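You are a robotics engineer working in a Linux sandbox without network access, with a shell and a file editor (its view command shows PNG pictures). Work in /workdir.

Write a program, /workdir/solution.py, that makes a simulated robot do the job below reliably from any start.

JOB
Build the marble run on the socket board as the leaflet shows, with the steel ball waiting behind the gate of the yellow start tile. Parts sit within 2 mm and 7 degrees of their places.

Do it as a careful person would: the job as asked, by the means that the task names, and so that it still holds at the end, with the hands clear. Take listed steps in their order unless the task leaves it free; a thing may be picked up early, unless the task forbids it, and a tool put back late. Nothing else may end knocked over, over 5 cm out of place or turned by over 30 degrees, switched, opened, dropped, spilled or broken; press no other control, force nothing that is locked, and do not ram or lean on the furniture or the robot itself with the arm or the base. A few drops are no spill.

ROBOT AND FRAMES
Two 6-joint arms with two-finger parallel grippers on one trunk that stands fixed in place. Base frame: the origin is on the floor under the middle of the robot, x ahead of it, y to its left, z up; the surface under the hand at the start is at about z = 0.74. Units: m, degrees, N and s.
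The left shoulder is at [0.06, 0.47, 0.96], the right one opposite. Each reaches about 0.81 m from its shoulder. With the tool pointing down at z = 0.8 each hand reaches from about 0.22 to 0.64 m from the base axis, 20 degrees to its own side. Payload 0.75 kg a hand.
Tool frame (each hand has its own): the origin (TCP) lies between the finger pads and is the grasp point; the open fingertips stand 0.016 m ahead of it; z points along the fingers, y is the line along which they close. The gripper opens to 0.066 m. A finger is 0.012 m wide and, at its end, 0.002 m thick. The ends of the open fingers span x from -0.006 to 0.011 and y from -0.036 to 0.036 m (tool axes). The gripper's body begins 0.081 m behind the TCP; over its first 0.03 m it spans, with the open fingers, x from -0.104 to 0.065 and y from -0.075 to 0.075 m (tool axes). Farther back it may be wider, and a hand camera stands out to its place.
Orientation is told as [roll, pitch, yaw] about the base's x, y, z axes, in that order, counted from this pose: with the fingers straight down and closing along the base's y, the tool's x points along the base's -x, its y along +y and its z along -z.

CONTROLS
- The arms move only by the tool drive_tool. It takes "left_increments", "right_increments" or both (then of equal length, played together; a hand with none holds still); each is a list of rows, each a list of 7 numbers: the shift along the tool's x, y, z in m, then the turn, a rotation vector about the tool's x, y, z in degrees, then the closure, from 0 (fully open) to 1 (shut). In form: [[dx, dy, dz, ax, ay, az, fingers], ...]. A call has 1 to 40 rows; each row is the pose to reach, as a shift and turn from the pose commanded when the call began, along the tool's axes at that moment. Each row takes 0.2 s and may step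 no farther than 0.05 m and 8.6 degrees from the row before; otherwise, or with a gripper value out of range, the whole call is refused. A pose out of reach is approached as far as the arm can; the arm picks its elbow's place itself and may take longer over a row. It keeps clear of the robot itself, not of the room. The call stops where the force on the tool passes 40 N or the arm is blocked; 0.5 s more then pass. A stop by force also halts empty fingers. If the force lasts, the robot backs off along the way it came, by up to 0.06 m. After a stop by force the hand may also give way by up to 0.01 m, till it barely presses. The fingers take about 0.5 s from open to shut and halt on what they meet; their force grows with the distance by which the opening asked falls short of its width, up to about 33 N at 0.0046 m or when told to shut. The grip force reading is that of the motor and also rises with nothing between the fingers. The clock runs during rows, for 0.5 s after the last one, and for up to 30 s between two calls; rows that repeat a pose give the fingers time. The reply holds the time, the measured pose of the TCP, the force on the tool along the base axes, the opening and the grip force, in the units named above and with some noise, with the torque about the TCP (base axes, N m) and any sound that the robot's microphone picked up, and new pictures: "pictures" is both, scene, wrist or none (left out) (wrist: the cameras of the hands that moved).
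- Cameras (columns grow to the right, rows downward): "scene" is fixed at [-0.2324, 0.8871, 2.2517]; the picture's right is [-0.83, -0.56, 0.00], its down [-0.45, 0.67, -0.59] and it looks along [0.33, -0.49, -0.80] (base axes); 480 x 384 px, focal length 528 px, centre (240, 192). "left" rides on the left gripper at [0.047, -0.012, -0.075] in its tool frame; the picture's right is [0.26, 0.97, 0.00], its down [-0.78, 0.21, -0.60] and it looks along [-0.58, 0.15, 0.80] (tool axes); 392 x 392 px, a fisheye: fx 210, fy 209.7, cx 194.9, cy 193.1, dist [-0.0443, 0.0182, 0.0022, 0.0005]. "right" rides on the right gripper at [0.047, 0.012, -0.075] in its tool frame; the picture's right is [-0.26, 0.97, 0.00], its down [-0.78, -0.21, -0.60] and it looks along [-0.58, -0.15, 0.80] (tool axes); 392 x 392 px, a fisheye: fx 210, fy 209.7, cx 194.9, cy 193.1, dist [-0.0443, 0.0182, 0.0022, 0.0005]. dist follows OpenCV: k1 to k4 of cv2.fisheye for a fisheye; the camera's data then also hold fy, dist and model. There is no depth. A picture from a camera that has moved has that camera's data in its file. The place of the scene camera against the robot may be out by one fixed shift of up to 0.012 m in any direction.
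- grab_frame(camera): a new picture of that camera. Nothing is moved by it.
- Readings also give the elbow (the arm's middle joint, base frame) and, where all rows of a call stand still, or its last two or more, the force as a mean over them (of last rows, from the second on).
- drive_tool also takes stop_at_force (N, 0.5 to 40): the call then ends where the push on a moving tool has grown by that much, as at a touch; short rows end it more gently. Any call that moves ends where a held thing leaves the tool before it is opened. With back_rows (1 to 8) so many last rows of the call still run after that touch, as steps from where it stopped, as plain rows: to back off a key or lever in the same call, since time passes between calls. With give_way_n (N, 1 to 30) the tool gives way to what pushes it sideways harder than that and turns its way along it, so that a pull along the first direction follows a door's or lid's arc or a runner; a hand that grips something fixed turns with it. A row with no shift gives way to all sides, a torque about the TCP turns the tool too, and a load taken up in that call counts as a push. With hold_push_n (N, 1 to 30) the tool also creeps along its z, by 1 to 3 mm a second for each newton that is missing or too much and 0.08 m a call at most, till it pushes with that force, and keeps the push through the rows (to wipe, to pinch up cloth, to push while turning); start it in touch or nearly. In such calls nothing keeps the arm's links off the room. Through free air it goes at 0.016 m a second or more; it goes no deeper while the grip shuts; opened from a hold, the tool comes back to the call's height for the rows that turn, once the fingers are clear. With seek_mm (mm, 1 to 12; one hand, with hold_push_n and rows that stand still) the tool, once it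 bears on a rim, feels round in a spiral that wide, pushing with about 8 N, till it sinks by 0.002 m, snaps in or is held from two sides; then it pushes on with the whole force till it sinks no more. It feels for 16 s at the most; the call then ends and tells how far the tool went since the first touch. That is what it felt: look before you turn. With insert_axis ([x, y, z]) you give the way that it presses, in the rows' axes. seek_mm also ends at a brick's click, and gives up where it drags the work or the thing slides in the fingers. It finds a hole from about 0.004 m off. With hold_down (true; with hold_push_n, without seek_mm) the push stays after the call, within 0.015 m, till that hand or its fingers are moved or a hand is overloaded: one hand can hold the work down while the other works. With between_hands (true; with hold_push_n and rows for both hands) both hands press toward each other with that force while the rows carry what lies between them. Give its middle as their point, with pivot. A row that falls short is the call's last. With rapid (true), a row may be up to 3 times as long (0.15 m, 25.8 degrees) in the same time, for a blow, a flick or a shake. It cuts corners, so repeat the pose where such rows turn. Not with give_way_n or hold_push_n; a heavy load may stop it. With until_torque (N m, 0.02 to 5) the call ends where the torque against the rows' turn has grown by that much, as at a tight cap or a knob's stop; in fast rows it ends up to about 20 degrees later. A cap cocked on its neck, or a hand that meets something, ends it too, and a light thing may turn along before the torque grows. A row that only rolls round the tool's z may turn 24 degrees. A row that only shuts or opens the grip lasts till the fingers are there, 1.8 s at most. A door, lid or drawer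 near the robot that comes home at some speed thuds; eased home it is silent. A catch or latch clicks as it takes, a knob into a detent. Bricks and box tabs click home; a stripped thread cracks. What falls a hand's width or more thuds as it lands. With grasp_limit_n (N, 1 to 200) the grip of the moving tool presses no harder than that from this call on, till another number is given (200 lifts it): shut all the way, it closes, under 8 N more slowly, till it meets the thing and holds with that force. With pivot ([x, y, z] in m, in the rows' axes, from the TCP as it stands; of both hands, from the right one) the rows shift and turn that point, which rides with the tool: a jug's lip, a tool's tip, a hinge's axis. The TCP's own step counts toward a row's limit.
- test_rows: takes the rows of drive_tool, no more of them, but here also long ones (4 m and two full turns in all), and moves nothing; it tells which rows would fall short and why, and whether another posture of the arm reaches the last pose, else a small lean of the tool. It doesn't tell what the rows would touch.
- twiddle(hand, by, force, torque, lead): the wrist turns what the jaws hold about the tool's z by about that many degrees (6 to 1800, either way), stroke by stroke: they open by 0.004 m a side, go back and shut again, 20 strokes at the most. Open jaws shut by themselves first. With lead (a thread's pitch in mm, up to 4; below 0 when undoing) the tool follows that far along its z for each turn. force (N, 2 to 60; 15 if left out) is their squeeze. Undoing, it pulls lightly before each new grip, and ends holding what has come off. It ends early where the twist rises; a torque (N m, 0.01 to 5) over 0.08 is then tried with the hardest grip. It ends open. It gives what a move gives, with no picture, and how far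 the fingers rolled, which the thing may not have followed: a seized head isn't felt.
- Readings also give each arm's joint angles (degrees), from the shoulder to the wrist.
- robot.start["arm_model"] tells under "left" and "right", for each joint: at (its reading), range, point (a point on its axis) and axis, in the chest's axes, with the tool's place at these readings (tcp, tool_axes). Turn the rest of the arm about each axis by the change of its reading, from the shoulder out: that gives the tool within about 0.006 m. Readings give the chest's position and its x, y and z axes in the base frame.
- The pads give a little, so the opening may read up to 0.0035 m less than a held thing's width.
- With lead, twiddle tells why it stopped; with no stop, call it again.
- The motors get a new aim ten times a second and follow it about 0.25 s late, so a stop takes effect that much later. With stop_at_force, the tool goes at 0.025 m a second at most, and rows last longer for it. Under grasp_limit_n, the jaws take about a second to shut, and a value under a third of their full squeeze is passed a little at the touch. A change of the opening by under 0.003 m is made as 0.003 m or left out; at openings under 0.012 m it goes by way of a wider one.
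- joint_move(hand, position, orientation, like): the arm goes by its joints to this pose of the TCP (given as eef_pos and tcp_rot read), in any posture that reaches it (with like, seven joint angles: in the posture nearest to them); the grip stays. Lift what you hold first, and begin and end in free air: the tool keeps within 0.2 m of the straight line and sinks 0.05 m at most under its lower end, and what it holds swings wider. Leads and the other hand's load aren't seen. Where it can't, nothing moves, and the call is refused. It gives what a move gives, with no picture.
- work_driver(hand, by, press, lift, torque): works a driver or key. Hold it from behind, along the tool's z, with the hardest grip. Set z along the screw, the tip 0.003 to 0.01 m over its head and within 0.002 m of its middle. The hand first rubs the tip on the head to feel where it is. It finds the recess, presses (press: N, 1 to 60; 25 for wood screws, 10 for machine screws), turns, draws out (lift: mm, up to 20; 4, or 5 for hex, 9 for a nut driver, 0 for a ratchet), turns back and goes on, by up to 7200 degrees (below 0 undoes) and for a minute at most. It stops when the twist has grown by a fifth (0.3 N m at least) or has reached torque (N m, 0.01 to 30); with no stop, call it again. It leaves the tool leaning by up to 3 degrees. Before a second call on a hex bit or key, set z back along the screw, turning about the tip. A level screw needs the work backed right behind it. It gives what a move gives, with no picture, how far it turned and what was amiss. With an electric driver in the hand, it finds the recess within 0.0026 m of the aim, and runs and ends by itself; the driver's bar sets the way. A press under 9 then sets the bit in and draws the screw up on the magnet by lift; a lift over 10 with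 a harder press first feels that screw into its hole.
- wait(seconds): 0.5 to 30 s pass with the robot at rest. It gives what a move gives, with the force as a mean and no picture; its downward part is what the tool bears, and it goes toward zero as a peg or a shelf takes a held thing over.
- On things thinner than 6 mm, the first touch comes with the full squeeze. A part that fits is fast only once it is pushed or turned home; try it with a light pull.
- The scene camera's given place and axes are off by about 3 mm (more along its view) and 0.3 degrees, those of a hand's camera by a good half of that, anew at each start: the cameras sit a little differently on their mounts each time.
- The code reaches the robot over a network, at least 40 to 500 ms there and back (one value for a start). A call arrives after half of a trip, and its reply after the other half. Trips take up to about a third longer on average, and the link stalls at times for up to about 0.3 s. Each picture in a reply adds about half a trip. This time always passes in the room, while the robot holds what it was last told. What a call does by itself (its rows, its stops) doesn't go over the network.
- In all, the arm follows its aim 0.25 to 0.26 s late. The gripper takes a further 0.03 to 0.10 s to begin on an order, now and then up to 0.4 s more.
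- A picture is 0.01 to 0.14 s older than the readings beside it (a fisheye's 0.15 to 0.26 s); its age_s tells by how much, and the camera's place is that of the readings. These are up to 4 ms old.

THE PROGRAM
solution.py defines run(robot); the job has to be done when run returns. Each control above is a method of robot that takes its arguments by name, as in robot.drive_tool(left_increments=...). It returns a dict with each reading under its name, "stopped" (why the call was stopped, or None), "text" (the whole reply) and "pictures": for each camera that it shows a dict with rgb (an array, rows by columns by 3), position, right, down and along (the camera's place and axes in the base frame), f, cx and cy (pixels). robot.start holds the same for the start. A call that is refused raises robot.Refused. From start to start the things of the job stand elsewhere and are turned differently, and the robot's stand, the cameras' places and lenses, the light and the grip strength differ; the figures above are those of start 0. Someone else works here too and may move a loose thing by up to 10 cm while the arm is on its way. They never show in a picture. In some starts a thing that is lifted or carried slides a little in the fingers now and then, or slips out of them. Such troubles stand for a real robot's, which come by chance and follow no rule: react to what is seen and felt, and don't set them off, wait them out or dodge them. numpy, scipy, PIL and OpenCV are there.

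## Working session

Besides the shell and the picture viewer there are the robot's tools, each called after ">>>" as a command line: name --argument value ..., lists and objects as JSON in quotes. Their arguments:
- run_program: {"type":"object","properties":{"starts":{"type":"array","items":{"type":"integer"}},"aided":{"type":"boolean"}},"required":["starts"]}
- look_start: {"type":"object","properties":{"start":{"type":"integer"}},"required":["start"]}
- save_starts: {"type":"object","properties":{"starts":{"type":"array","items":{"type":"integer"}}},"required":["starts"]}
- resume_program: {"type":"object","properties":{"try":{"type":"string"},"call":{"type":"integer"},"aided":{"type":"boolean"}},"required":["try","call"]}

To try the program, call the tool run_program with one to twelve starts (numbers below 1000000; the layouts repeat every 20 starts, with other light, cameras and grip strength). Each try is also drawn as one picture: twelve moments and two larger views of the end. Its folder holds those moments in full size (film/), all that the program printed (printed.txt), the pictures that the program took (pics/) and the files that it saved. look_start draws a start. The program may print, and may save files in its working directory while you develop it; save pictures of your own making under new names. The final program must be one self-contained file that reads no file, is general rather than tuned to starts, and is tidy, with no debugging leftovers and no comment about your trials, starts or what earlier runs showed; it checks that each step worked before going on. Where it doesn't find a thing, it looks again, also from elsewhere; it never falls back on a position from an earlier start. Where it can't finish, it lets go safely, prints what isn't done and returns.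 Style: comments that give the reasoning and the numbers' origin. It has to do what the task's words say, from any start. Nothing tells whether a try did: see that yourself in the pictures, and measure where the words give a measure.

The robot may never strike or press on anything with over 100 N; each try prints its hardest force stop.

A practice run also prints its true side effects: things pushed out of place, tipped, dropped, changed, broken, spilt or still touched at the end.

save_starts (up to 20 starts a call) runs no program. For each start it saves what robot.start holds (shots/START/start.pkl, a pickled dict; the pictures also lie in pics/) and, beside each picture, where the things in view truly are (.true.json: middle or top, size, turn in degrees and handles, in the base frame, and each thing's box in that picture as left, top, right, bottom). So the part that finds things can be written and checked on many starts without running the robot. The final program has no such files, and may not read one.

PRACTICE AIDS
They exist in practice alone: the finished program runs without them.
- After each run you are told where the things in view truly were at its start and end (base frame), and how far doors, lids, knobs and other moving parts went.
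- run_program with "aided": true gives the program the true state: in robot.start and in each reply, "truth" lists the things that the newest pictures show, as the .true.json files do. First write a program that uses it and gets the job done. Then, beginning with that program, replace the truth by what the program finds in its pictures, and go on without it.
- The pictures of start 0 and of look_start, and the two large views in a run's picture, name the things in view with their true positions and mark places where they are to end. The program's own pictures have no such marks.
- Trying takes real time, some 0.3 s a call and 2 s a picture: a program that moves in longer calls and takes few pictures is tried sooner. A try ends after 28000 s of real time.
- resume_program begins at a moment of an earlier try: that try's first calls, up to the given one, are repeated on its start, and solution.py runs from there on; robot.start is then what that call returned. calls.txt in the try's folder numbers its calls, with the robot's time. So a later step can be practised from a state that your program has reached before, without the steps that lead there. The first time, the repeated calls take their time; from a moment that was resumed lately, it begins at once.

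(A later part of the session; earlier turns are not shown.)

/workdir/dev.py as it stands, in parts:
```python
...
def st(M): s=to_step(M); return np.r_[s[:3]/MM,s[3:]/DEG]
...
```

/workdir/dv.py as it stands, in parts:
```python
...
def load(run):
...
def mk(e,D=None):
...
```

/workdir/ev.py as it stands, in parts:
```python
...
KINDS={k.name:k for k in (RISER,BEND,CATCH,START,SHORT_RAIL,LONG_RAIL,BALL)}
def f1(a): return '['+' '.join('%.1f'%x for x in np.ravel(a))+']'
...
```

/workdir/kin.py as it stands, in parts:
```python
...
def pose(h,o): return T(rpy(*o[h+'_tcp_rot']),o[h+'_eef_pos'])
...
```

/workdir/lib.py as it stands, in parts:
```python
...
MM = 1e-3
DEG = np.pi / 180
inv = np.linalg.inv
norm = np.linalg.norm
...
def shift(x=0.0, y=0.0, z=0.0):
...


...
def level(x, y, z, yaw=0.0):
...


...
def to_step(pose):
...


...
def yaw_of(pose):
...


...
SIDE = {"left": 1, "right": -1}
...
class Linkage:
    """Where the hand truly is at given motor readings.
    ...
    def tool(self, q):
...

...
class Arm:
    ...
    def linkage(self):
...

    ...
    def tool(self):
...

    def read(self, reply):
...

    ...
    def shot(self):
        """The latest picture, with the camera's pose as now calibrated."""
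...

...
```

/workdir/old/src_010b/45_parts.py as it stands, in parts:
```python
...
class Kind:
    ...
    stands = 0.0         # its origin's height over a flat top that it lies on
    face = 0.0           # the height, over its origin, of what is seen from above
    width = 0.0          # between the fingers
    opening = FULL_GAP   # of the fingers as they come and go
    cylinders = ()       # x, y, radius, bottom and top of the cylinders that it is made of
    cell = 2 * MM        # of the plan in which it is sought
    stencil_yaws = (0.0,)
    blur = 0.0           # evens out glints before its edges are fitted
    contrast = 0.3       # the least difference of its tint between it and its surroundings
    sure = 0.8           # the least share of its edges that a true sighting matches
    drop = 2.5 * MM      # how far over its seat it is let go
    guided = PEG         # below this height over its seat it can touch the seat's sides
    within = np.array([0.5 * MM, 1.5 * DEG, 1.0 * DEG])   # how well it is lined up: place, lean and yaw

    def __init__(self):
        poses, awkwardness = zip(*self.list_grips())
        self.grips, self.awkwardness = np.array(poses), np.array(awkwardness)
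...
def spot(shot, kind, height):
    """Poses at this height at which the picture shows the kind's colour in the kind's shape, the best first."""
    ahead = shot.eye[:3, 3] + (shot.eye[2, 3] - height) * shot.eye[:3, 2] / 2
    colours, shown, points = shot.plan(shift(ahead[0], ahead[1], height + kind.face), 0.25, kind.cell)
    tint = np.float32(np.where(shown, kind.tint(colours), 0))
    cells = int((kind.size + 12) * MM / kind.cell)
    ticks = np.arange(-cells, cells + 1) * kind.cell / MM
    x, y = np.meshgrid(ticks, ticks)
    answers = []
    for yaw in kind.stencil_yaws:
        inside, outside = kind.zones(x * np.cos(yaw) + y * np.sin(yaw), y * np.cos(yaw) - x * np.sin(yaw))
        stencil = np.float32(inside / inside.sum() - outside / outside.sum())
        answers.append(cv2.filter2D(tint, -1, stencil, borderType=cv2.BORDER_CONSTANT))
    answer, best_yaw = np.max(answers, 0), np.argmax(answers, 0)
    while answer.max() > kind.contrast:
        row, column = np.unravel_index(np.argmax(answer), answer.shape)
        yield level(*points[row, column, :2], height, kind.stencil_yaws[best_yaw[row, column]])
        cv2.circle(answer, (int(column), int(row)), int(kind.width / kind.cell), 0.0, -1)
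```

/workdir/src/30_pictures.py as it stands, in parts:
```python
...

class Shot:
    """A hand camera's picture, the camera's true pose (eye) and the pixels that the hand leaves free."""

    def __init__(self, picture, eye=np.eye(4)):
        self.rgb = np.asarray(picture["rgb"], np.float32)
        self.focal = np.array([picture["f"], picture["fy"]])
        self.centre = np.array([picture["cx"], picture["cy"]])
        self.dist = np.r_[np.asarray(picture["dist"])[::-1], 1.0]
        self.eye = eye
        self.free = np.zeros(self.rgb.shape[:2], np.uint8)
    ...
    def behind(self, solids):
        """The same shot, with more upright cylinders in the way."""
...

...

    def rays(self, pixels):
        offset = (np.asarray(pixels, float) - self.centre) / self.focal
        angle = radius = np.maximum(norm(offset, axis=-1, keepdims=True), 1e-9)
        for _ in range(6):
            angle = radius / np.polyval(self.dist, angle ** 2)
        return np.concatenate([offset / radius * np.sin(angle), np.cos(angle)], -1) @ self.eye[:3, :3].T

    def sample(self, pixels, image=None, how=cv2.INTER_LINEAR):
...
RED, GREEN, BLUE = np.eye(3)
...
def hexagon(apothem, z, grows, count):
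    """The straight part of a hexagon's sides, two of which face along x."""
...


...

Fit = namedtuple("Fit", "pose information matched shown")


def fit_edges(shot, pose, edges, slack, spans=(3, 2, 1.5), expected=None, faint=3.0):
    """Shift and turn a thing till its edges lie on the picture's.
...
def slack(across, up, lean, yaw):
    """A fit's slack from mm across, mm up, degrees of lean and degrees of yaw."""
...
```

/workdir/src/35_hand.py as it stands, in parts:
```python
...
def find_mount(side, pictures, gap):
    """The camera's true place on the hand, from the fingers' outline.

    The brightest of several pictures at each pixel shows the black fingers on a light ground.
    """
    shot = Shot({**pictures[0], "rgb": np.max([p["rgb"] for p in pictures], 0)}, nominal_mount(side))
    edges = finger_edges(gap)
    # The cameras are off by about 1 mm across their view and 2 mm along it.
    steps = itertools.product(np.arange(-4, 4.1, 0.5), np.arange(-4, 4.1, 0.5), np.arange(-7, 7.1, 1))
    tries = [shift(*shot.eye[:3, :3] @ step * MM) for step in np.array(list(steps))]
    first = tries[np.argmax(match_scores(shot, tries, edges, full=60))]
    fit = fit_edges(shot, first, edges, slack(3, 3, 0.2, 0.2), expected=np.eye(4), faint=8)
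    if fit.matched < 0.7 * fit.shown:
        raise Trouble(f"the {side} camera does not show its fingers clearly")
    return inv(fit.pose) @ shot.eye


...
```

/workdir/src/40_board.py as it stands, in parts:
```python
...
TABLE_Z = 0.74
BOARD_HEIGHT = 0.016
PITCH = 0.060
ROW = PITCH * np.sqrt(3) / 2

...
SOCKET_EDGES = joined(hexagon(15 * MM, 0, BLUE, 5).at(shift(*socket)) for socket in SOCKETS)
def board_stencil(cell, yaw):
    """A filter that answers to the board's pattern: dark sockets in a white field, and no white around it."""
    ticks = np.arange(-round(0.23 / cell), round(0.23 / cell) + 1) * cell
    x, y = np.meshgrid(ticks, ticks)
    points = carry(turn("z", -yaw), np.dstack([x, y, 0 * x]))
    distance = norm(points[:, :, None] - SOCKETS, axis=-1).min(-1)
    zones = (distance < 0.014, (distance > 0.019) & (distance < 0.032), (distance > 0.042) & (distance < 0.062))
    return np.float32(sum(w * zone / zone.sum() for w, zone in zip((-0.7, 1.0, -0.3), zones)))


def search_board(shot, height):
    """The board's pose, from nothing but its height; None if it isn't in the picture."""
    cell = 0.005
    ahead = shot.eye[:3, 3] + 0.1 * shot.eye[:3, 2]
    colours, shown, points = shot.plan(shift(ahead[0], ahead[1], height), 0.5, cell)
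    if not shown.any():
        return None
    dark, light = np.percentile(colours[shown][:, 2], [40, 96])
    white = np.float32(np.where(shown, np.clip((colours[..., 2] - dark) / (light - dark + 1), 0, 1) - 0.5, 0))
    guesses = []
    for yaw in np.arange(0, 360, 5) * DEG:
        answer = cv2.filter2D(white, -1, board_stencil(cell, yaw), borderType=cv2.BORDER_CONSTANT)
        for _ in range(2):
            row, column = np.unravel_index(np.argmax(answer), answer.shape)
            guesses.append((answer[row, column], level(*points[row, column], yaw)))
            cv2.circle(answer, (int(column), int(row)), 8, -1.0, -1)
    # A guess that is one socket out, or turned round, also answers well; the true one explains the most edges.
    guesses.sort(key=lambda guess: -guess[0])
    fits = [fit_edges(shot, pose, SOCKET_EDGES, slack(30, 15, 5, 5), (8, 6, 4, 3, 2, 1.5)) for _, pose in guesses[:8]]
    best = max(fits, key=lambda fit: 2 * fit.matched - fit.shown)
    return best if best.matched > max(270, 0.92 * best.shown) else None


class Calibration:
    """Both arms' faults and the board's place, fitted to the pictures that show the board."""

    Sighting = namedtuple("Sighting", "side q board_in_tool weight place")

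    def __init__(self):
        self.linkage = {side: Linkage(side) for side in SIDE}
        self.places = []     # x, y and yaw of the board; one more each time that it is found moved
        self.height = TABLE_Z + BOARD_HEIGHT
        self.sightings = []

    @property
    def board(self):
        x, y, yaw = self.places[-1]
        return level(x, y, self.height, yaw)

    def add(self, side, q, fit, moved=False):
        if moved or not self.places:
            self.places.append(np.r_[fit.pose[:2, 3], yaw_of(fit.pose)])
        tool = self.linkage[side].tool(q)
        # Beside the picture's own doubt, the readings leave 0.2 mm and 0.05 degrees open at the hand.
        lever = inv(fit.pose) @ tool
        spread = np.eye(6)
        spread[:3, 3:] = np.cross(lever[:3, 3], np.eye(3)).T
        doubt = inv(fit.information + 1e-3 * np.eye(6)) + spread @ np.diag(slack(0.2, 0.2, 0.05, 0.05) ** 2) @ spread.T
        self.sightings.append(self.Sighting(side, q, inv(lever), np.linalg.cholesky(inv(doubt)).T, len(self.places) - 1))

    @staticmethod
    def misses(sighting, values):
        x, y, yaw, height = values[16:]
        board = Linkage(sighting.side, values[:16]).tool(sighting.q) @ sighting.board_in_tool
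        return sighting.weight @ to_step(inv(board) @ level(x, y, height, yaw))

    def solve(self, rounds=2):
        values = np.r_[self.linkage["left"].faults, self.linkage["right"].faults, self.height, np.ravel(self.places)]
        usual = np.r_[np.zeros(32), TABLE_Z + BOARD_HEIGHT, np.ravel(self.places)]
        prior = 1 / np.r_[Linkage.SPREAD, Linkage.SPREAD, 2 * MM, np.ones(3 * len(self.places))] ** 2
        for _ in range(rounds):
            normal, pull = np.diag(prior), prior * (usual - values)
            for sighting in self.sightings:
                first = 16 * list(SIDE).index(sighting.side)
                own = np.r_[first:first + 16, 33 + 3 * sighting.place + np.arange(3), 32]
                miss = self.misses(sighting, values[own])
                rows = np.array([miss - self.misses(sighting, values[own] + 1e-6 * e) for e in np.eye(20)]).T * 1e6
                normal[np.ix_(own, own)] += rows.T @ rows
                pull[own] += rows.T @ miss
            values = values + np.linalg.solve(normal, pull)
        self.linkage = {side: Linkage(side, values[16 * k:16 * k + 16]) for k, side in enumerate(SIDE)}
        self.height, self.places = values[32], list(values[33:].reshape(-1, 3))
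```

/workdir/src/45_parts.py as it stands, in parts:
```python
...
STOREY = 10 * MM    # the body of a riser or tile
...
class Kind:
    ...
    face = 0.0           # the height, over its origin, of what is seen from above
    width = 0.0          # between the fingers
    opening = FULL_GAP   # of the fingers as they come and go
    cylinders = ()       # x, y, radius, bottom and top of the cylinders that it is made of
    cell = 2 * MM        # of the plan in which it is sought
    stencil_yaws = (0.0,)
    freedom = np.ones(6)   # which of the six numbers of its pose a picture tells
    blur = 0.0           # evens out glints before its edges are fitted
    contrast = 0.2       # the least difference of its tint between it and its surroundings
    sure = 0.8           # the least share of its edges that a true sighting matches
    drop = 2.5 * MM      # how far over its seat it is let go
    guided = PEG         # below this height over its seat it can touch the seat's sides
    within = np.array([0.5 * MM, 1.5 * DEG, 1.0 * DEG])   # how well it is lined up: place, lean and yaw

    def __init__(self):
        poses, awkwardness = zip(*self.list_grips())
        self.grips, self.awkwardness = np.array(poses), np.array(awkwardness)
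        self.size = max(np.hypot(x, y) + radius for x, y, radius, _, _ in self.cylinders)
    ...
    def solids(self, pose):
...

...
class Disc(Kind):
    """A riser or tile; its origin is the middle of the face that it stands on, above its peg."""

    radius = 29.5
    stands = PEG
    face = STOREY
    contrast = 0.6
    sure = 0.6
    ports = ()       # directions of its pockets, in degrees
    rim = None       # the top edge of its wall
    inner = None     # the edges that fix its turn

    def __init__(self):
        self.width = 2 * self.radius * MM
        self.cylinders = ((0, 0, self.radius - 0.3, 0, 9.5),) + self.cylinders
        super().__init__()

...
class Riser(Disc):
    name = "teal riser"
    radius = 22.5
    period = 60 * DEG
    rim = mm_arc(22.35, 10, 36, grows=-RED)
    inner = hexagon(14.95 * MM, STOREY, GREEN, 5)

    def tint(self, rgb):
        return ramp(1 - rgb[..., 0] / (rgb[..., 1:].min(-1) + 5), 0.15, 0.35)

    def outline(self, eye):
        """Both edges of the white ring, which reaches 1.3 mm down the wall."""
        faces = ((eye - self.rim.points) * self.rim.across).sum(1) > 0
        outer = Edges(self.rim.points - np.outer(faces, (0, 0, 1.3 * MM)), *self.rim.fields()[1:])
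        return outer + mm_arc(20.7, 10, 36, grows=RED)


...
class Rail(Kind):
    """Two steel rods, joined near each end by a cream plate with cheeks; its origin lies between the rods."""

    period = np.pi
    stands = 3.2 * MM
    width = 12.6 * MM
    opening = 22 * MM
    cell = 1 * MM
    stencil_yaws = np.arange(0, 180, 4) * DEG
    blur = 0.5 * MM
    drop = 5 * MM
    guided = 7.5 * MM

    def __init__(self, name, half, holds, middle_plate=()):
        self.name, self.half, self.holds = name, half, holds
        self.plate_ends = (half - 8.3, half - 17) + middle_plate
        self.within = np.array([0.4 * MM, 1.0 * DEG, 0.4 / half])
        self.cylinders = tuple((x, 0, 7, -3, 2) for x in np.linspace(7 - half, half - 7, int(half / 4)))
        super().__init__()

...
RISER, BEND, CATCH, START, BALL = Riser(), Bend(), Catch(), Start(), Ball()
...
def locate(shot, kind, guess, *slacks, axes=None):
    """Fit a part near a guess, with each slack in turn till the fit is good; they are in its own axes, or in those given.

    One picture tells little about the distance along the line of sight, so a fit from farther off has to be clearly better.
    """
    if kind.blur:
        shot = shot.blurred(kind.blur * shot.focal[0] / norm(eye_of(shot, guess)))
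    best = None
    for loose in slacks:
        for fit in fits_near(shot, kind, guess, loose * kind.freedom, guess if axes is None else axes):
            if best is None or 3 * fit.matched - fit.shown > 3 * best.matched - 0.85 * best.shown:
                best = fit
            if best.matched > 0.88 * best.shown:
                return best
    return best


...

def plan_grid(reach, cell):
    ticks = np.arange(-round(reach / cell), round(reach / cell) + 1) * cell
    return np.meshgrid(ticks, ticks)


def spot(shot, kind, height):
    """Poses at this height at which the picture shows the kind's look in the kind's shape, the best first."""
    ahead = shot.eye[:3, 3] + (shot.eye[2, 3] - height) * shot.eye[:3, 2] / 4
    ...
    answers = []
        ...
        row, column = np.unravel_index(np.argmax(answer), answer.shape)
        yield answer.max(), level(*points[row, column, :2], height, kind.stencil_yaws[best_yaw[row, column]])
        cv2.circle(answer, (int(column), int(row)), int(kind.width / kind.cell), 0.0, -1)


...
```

View /workdir/v/a.png

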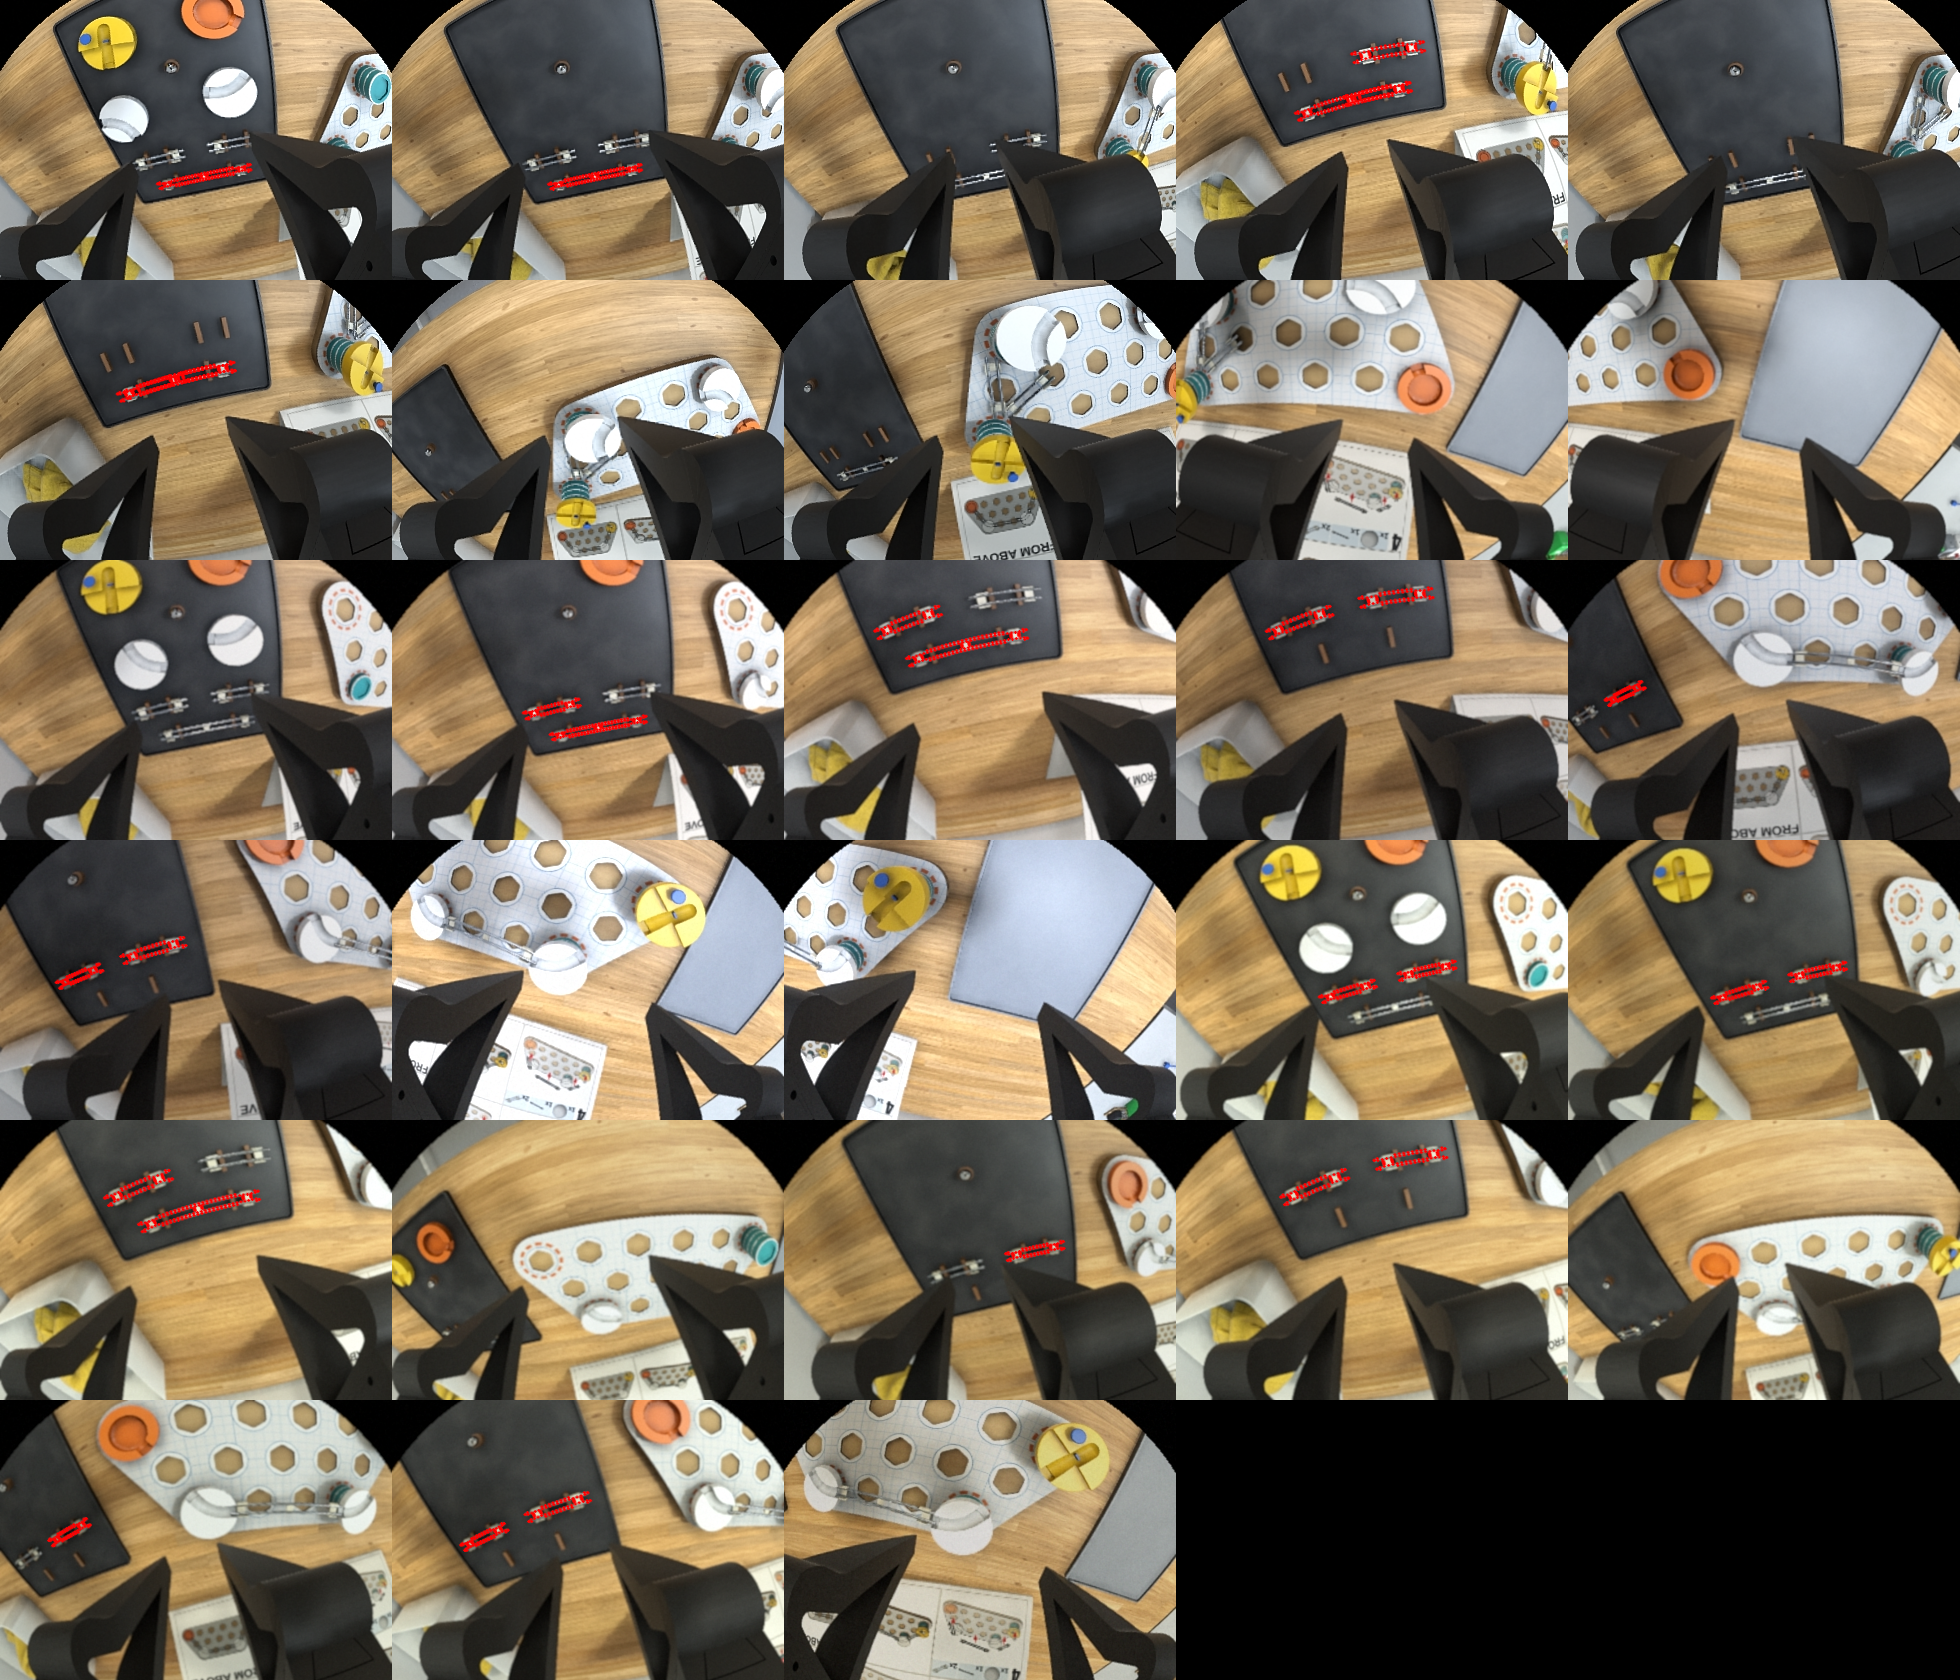

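```bash
cd /workdir; python3 - <<'E'
def sub(path, a, b):
    s=open(path).read(); assert s.count(a)==1,(path,a,s.count(a)); open(path,'w').write(s.replace(a,b))
def between_(path, a, b, new):
    s=open(path).read(); i=s.index(a); j=s.index(b,i) if b else len(s); open(path,'w').write(s[:i]+new+s[j:])
P='src/45_parts.py'
sub(P,"yield answer.max(), level(","yield level(")
sub(P,"    contrast = 0.2 ","    contrast = 0.3 ")
sub(P,'''    blur = 0.5 * MM
''','''    blur = 0.5 * MM
    sure = 0.75
''')
sub(P,'''    contrast = 0.6
    sure = 0.6
''','''    contrast = 0.2
''')
sub(P,'''    inner = hexagon(14.95 * MM, STOREY, GREEN, 5)
''','''    inner = hexagon(14.95 * MM, STOREY, GREEN, 5)
    within = np.array([0.5 * MM, 1.5 * DEG, 1.4 * DEG])
''')
sub(P,'''def plan_grid(reach, cell):
    ticks = np.arange(-round(reach / cell), round(reach / cell) + 1) * cell
    return np.meshgrid(ticks, ticks)


''','')
sub('src/30_pictures.py','''class Shot:
''','''def plan_grid(reach, cell):
    ticks = np.arange(-round(reach / cell), round(reach / cell) + 1) * cell
    return np.meshgrid(ticks, ticks)


class Shot:
''')
sub('src/30_pictures.py','''        ticks = np.arange(-round(reach / cell), round(reach / cell) + 1) * cell
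        x, y = np.meshgrid(ticks, ticks)
''','''        x, y = plan_grid(reach, cell)
''')
sub('src/30_pictures.py','''    def rays(self, pixels):
        offset = (np.asarray(pixels, float) - self.centre) / self.focal
        angle = radius = np.maximum(norm(offset, axis=-1, keepdims=True), 1e-9)
        for _ in range(6):
            angle = radius / np.polyval(self.dist, angle ** 2)
        return np.concatenate([offset / radius * np.sin(angle), np.cos(angle)], -1) @ self.eye[:3, :3].T
''','''    def along_sight(self, pose, height):
        """A pose, slid along the line of sight to another height."""
        sight = (pose - self.eye)[:3, 3]
        return shift(*sight * (height - pose[2, 3]) / sight[2]) @ pose
''')
sub('src/30_pictures.py','''Fit = namedtuple("Fit", "pose information matched shown")
''','''class Fit(namedtuple("Fit", "pose information matched shown")):
    """A fitted pose, how firmly the picture holds its six numbers, and how many of the shown edge points match."""

    def holds(self, share, least=10):
        return self.matched >= max(least, share * self.shown)
''')
sub(P,"            if best.matched > 0.88 * best.shown:","            if best.holds(0.88):")
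sub('src/35_hand.py',"    if fit.matched < 0.7 * fit.shown:","    if not fit.holds(0.7):")
B='src/40_board.py'
sub(B,'''    ticks = np.arange(-round(0.23 / cell), round(0.23 / cell) + 1) * cell
    x, y = np.meshgrid(ticks, ticks)
''','''    x, y = plan_grid(0.23, cell)
''')
sub(B,'''def search_board(shot, height):
    """The board's pose, from nothing but its height; None if it isn't in the picture."""''','''def search_board(shot, height, built=()):
    """Fit the board, knowing nothing but its height and the (kind, pose) of what is built on it; None if it isn't seen."""''')
between_(B,"    fits = [fit_edges(shot, pose, SOCKET_EDGES","class Calibration",'''    fits = [fit_edges(shot.behind(solid for kind, pose in built for solid in kind.solids(board @ pose)), board,
                      SOCKET_EDGES, slack(30, 15, 5, 5), (8, 6, 4, 3, 2, 1.5)) for _, board in guesses[:12]]
    best = max(fits, key=lambda fit: 2 * fit.matched - fit.shown)
    return best if best.holds(0.9, 160 if built else 270) else None


''')
between_(B,"class Calibration",None,'''class Calibration:
    """Both arms' faults and the board's place, fitted to the pictures that show the board."""

    Sighting = namedtuple("Sighting", "side q board_in_tool weight")

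    def __init__(self):
        self.linkage = {side: Linkage(side) for side in SIDE}
        self.place = None     # x, y, z and yaw of the board
        self.sightings = []

    @property
    def board(self):
        return level(*self.place)

    def add(self, side, q, fit):
        if self.place is None:
            self.place = np.r_[fit.pose[:3, 3], yaw_of(fit.pose)]
        # Beside the picture's own doubt, the readings leave 0.2 mm and 0.05 degrees open at the hand.
        lever = inv(fit.pose) @ self.linkage[side].tool(q)
        spread = np.eye(6)
        spread[:3, 3:] = np.cross(lever[:3, 3], np.eye(3)).T
        doubt = inv(fit.information + 1e-3 * np.eye(6)) + spread @ np.diag(slack(0.2, 0.2, 0.05, 0.05) ** 2) @ spread.T
        self.sightings.append(self.Sighting(side, q, inv(lever), np.linalg.cholesky(inv(doubt)).T))
        for _ in range(3):
            self.improve()

    @staticmethod
    def misses(sighting, values):
        """A sighting's six errors in standard deviations, given its arm's faults and the board's place."""
        board = Linkage(sighting.side, values[:16]).tool(sighting.q) @ sighting.board_in_tool
        return sighting.weight @ to_step(inv(board) @ level(*values[16:]))

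    def worst_miss(self):
        return max(norm(self.misses(s, np.r_[self.linkage[s.side].faults, self.place])) for s in self.sightings)

    def improve(self):
        values = np.r_[self.linkage["left"].faults, self.linkage["right"].faults, self.place]
        usual = np.r_[np.zeros(32), self.place[:2], BOARD_Z, self.place[3]]
        prior = 1 / np.r_[Linkage.SPREAD, Linkage.SPREAD, 1, 1, 2 * MM, 1] ** 2
        normal, pull = np.diag(prior), prior * (usual - values)
        for sighting in self.sightings:
            first = 16 * list(SIDE).index(sighting.side)
            own = np.r_[first:first + 16, 32:36]
            miss = self.misses(sighting, values[own])
            rows = np.array([miss - self.misses(sighting, values[own] + 1e-6 * e) for e in np.eye(20)]).T * 1e6
            normal[np.ix_(own, own)] += rows.T @ rows
            pull[own] += rows.T @ miss
        values = values + np.linalg.solve(normal, pull)
        self.linkage = {side: Linkage(side, values[16 * k:16 * k + 16]) for k, side in enumerate(SIDE)}
        self.place = values[32:]


''')
sub(B,"BOARD_HEIGHT = 0.016\n","BOARD_HEIGHT = 0.016\nBOARD_Z = TABLE_Z + BOARD_HEIGHT\n")
sub(B,"def search_board(shot, height, built=()):","def search_board(shot, built=()):")
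sub(B,"shift(ahead[0], ahead[1], height), 0.5","shift(ahead[0], ahead[1], BOARD_Z), 0.5")
E
./build.sh dev.py; cat > t7.py <<'E'
from ev import *
import time
for r in ('010_start20','010_start25','010_start26'):
    D=load(r); C=Calibration(); t0=time.time(); last=None
    for k,e in enumerate(D['shots']):
        if e['tag'][1]!='calibrate': continue
        side=e['side']; mount=[x['mount'] for x in D['shots'][k+1:] if x['side']==side][0]
        s=mk(e); s.eye=C.linkage[side].tool(e['q'])@mount
        f=search_board(s) if side!=last else fit_edges(s,C.board,SOCKET_EDGES,slack(10,10,3,3),(10,7,5,3,2,1.5)); last=side
        C.add(side,e['q'],f); print('%d/%d %.1f'%(f.matched,f.shown,C.worst_miss()),end='; ')
    print(time.time()-t0)
    # search with the run on the board
    st_=[e for e in D['ev'] if e['what']=='build_in'][-1]
    built=[(RISER if n.startswith('riser') else [k for nm,k in KINDS.items() if nm in n][0],p) for n,p in st_['built'].items()]
    ks=[k for k,e in enumerate(D['shots']) if e['tag'][1]=='survey' and e['n']>st_['n']]
    for k in ks[:16]:
        f=search_board(mk(D['shots'][k]),built)
        if f: print('  ',k,f.matched,f.shown,f1(st(inv(st_['board'])@f.pose)),end='')
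    print()
E
python3 t7.py
```

```text
450/450 0.0; 384/384 1.0; 421/421 1.2; 202/202 1.5; 284/284 2.1; 257/257 2.4; 325/325 2.8; 450/450 2.8; 410/410 2.8; 423/423 3.0; 204/204 3.0; 313/313 3.0; 282/282 3.1; 273/273 3.2; 3.05532169342041
   107 183 193 [0.8 0.0 -0.3 0.1 -0.1 0.3]   108 269 270 [0.0 0.0 0.0 0.1 -0.1 0.3]   114 238 241 [0.3 0.5 -0.7 0.1 -0.1 0.3]   117 188 196 [-659.4 300.4 -54.5 -43.4 -42.2 92.3]   118 399 399 [-678.7 222.2 -74.5 -50.2 -29.1 120.9]
419/419 0.1; 344/344 1.2; 423/423 1.7; 209/209 2.4; 272/272 2.4; 244/244 2.6; 354/356 2.9; 427/427 2.9; 395/395 2.7; 420/420 3.0; 202/202 3.2; 299/299 3.8; 289/289 4.3; 353/353 4.4; 2.8323371410369873
   101 163 163 [0.3 -0.5 0.8 -0.1 -0.0 -0.1]   102 237 246 [0.4 0.0 0.6 -0.1 0.0 -0.0]   108 255 255 [-0.1 -0.2 0.3 0.0 -0.1 -0.0]   112 223 224 [-629.4 97.3 -40.5 -38.4 -42.7 98.5]
450/450 0.1; 346/346 0.9; 410/410 1.0; 96/96 1.5; 311/311 1.9; 300/300 1.9; 354/360 2.1; 440/441 2.1; 389/389 2.1; 402/402 2.1; 214/214 2.2; 277/277 2.2; 299/299 2.2; 147/147 2.2; 2.838075637817383
   140 256 272 [-0.3 -0.7 -0.1 -0.0 -0.1 -0.1]   147 294 299 [-0.1 0.0 -0.5 -0.2 -0.0 -0.1]
```

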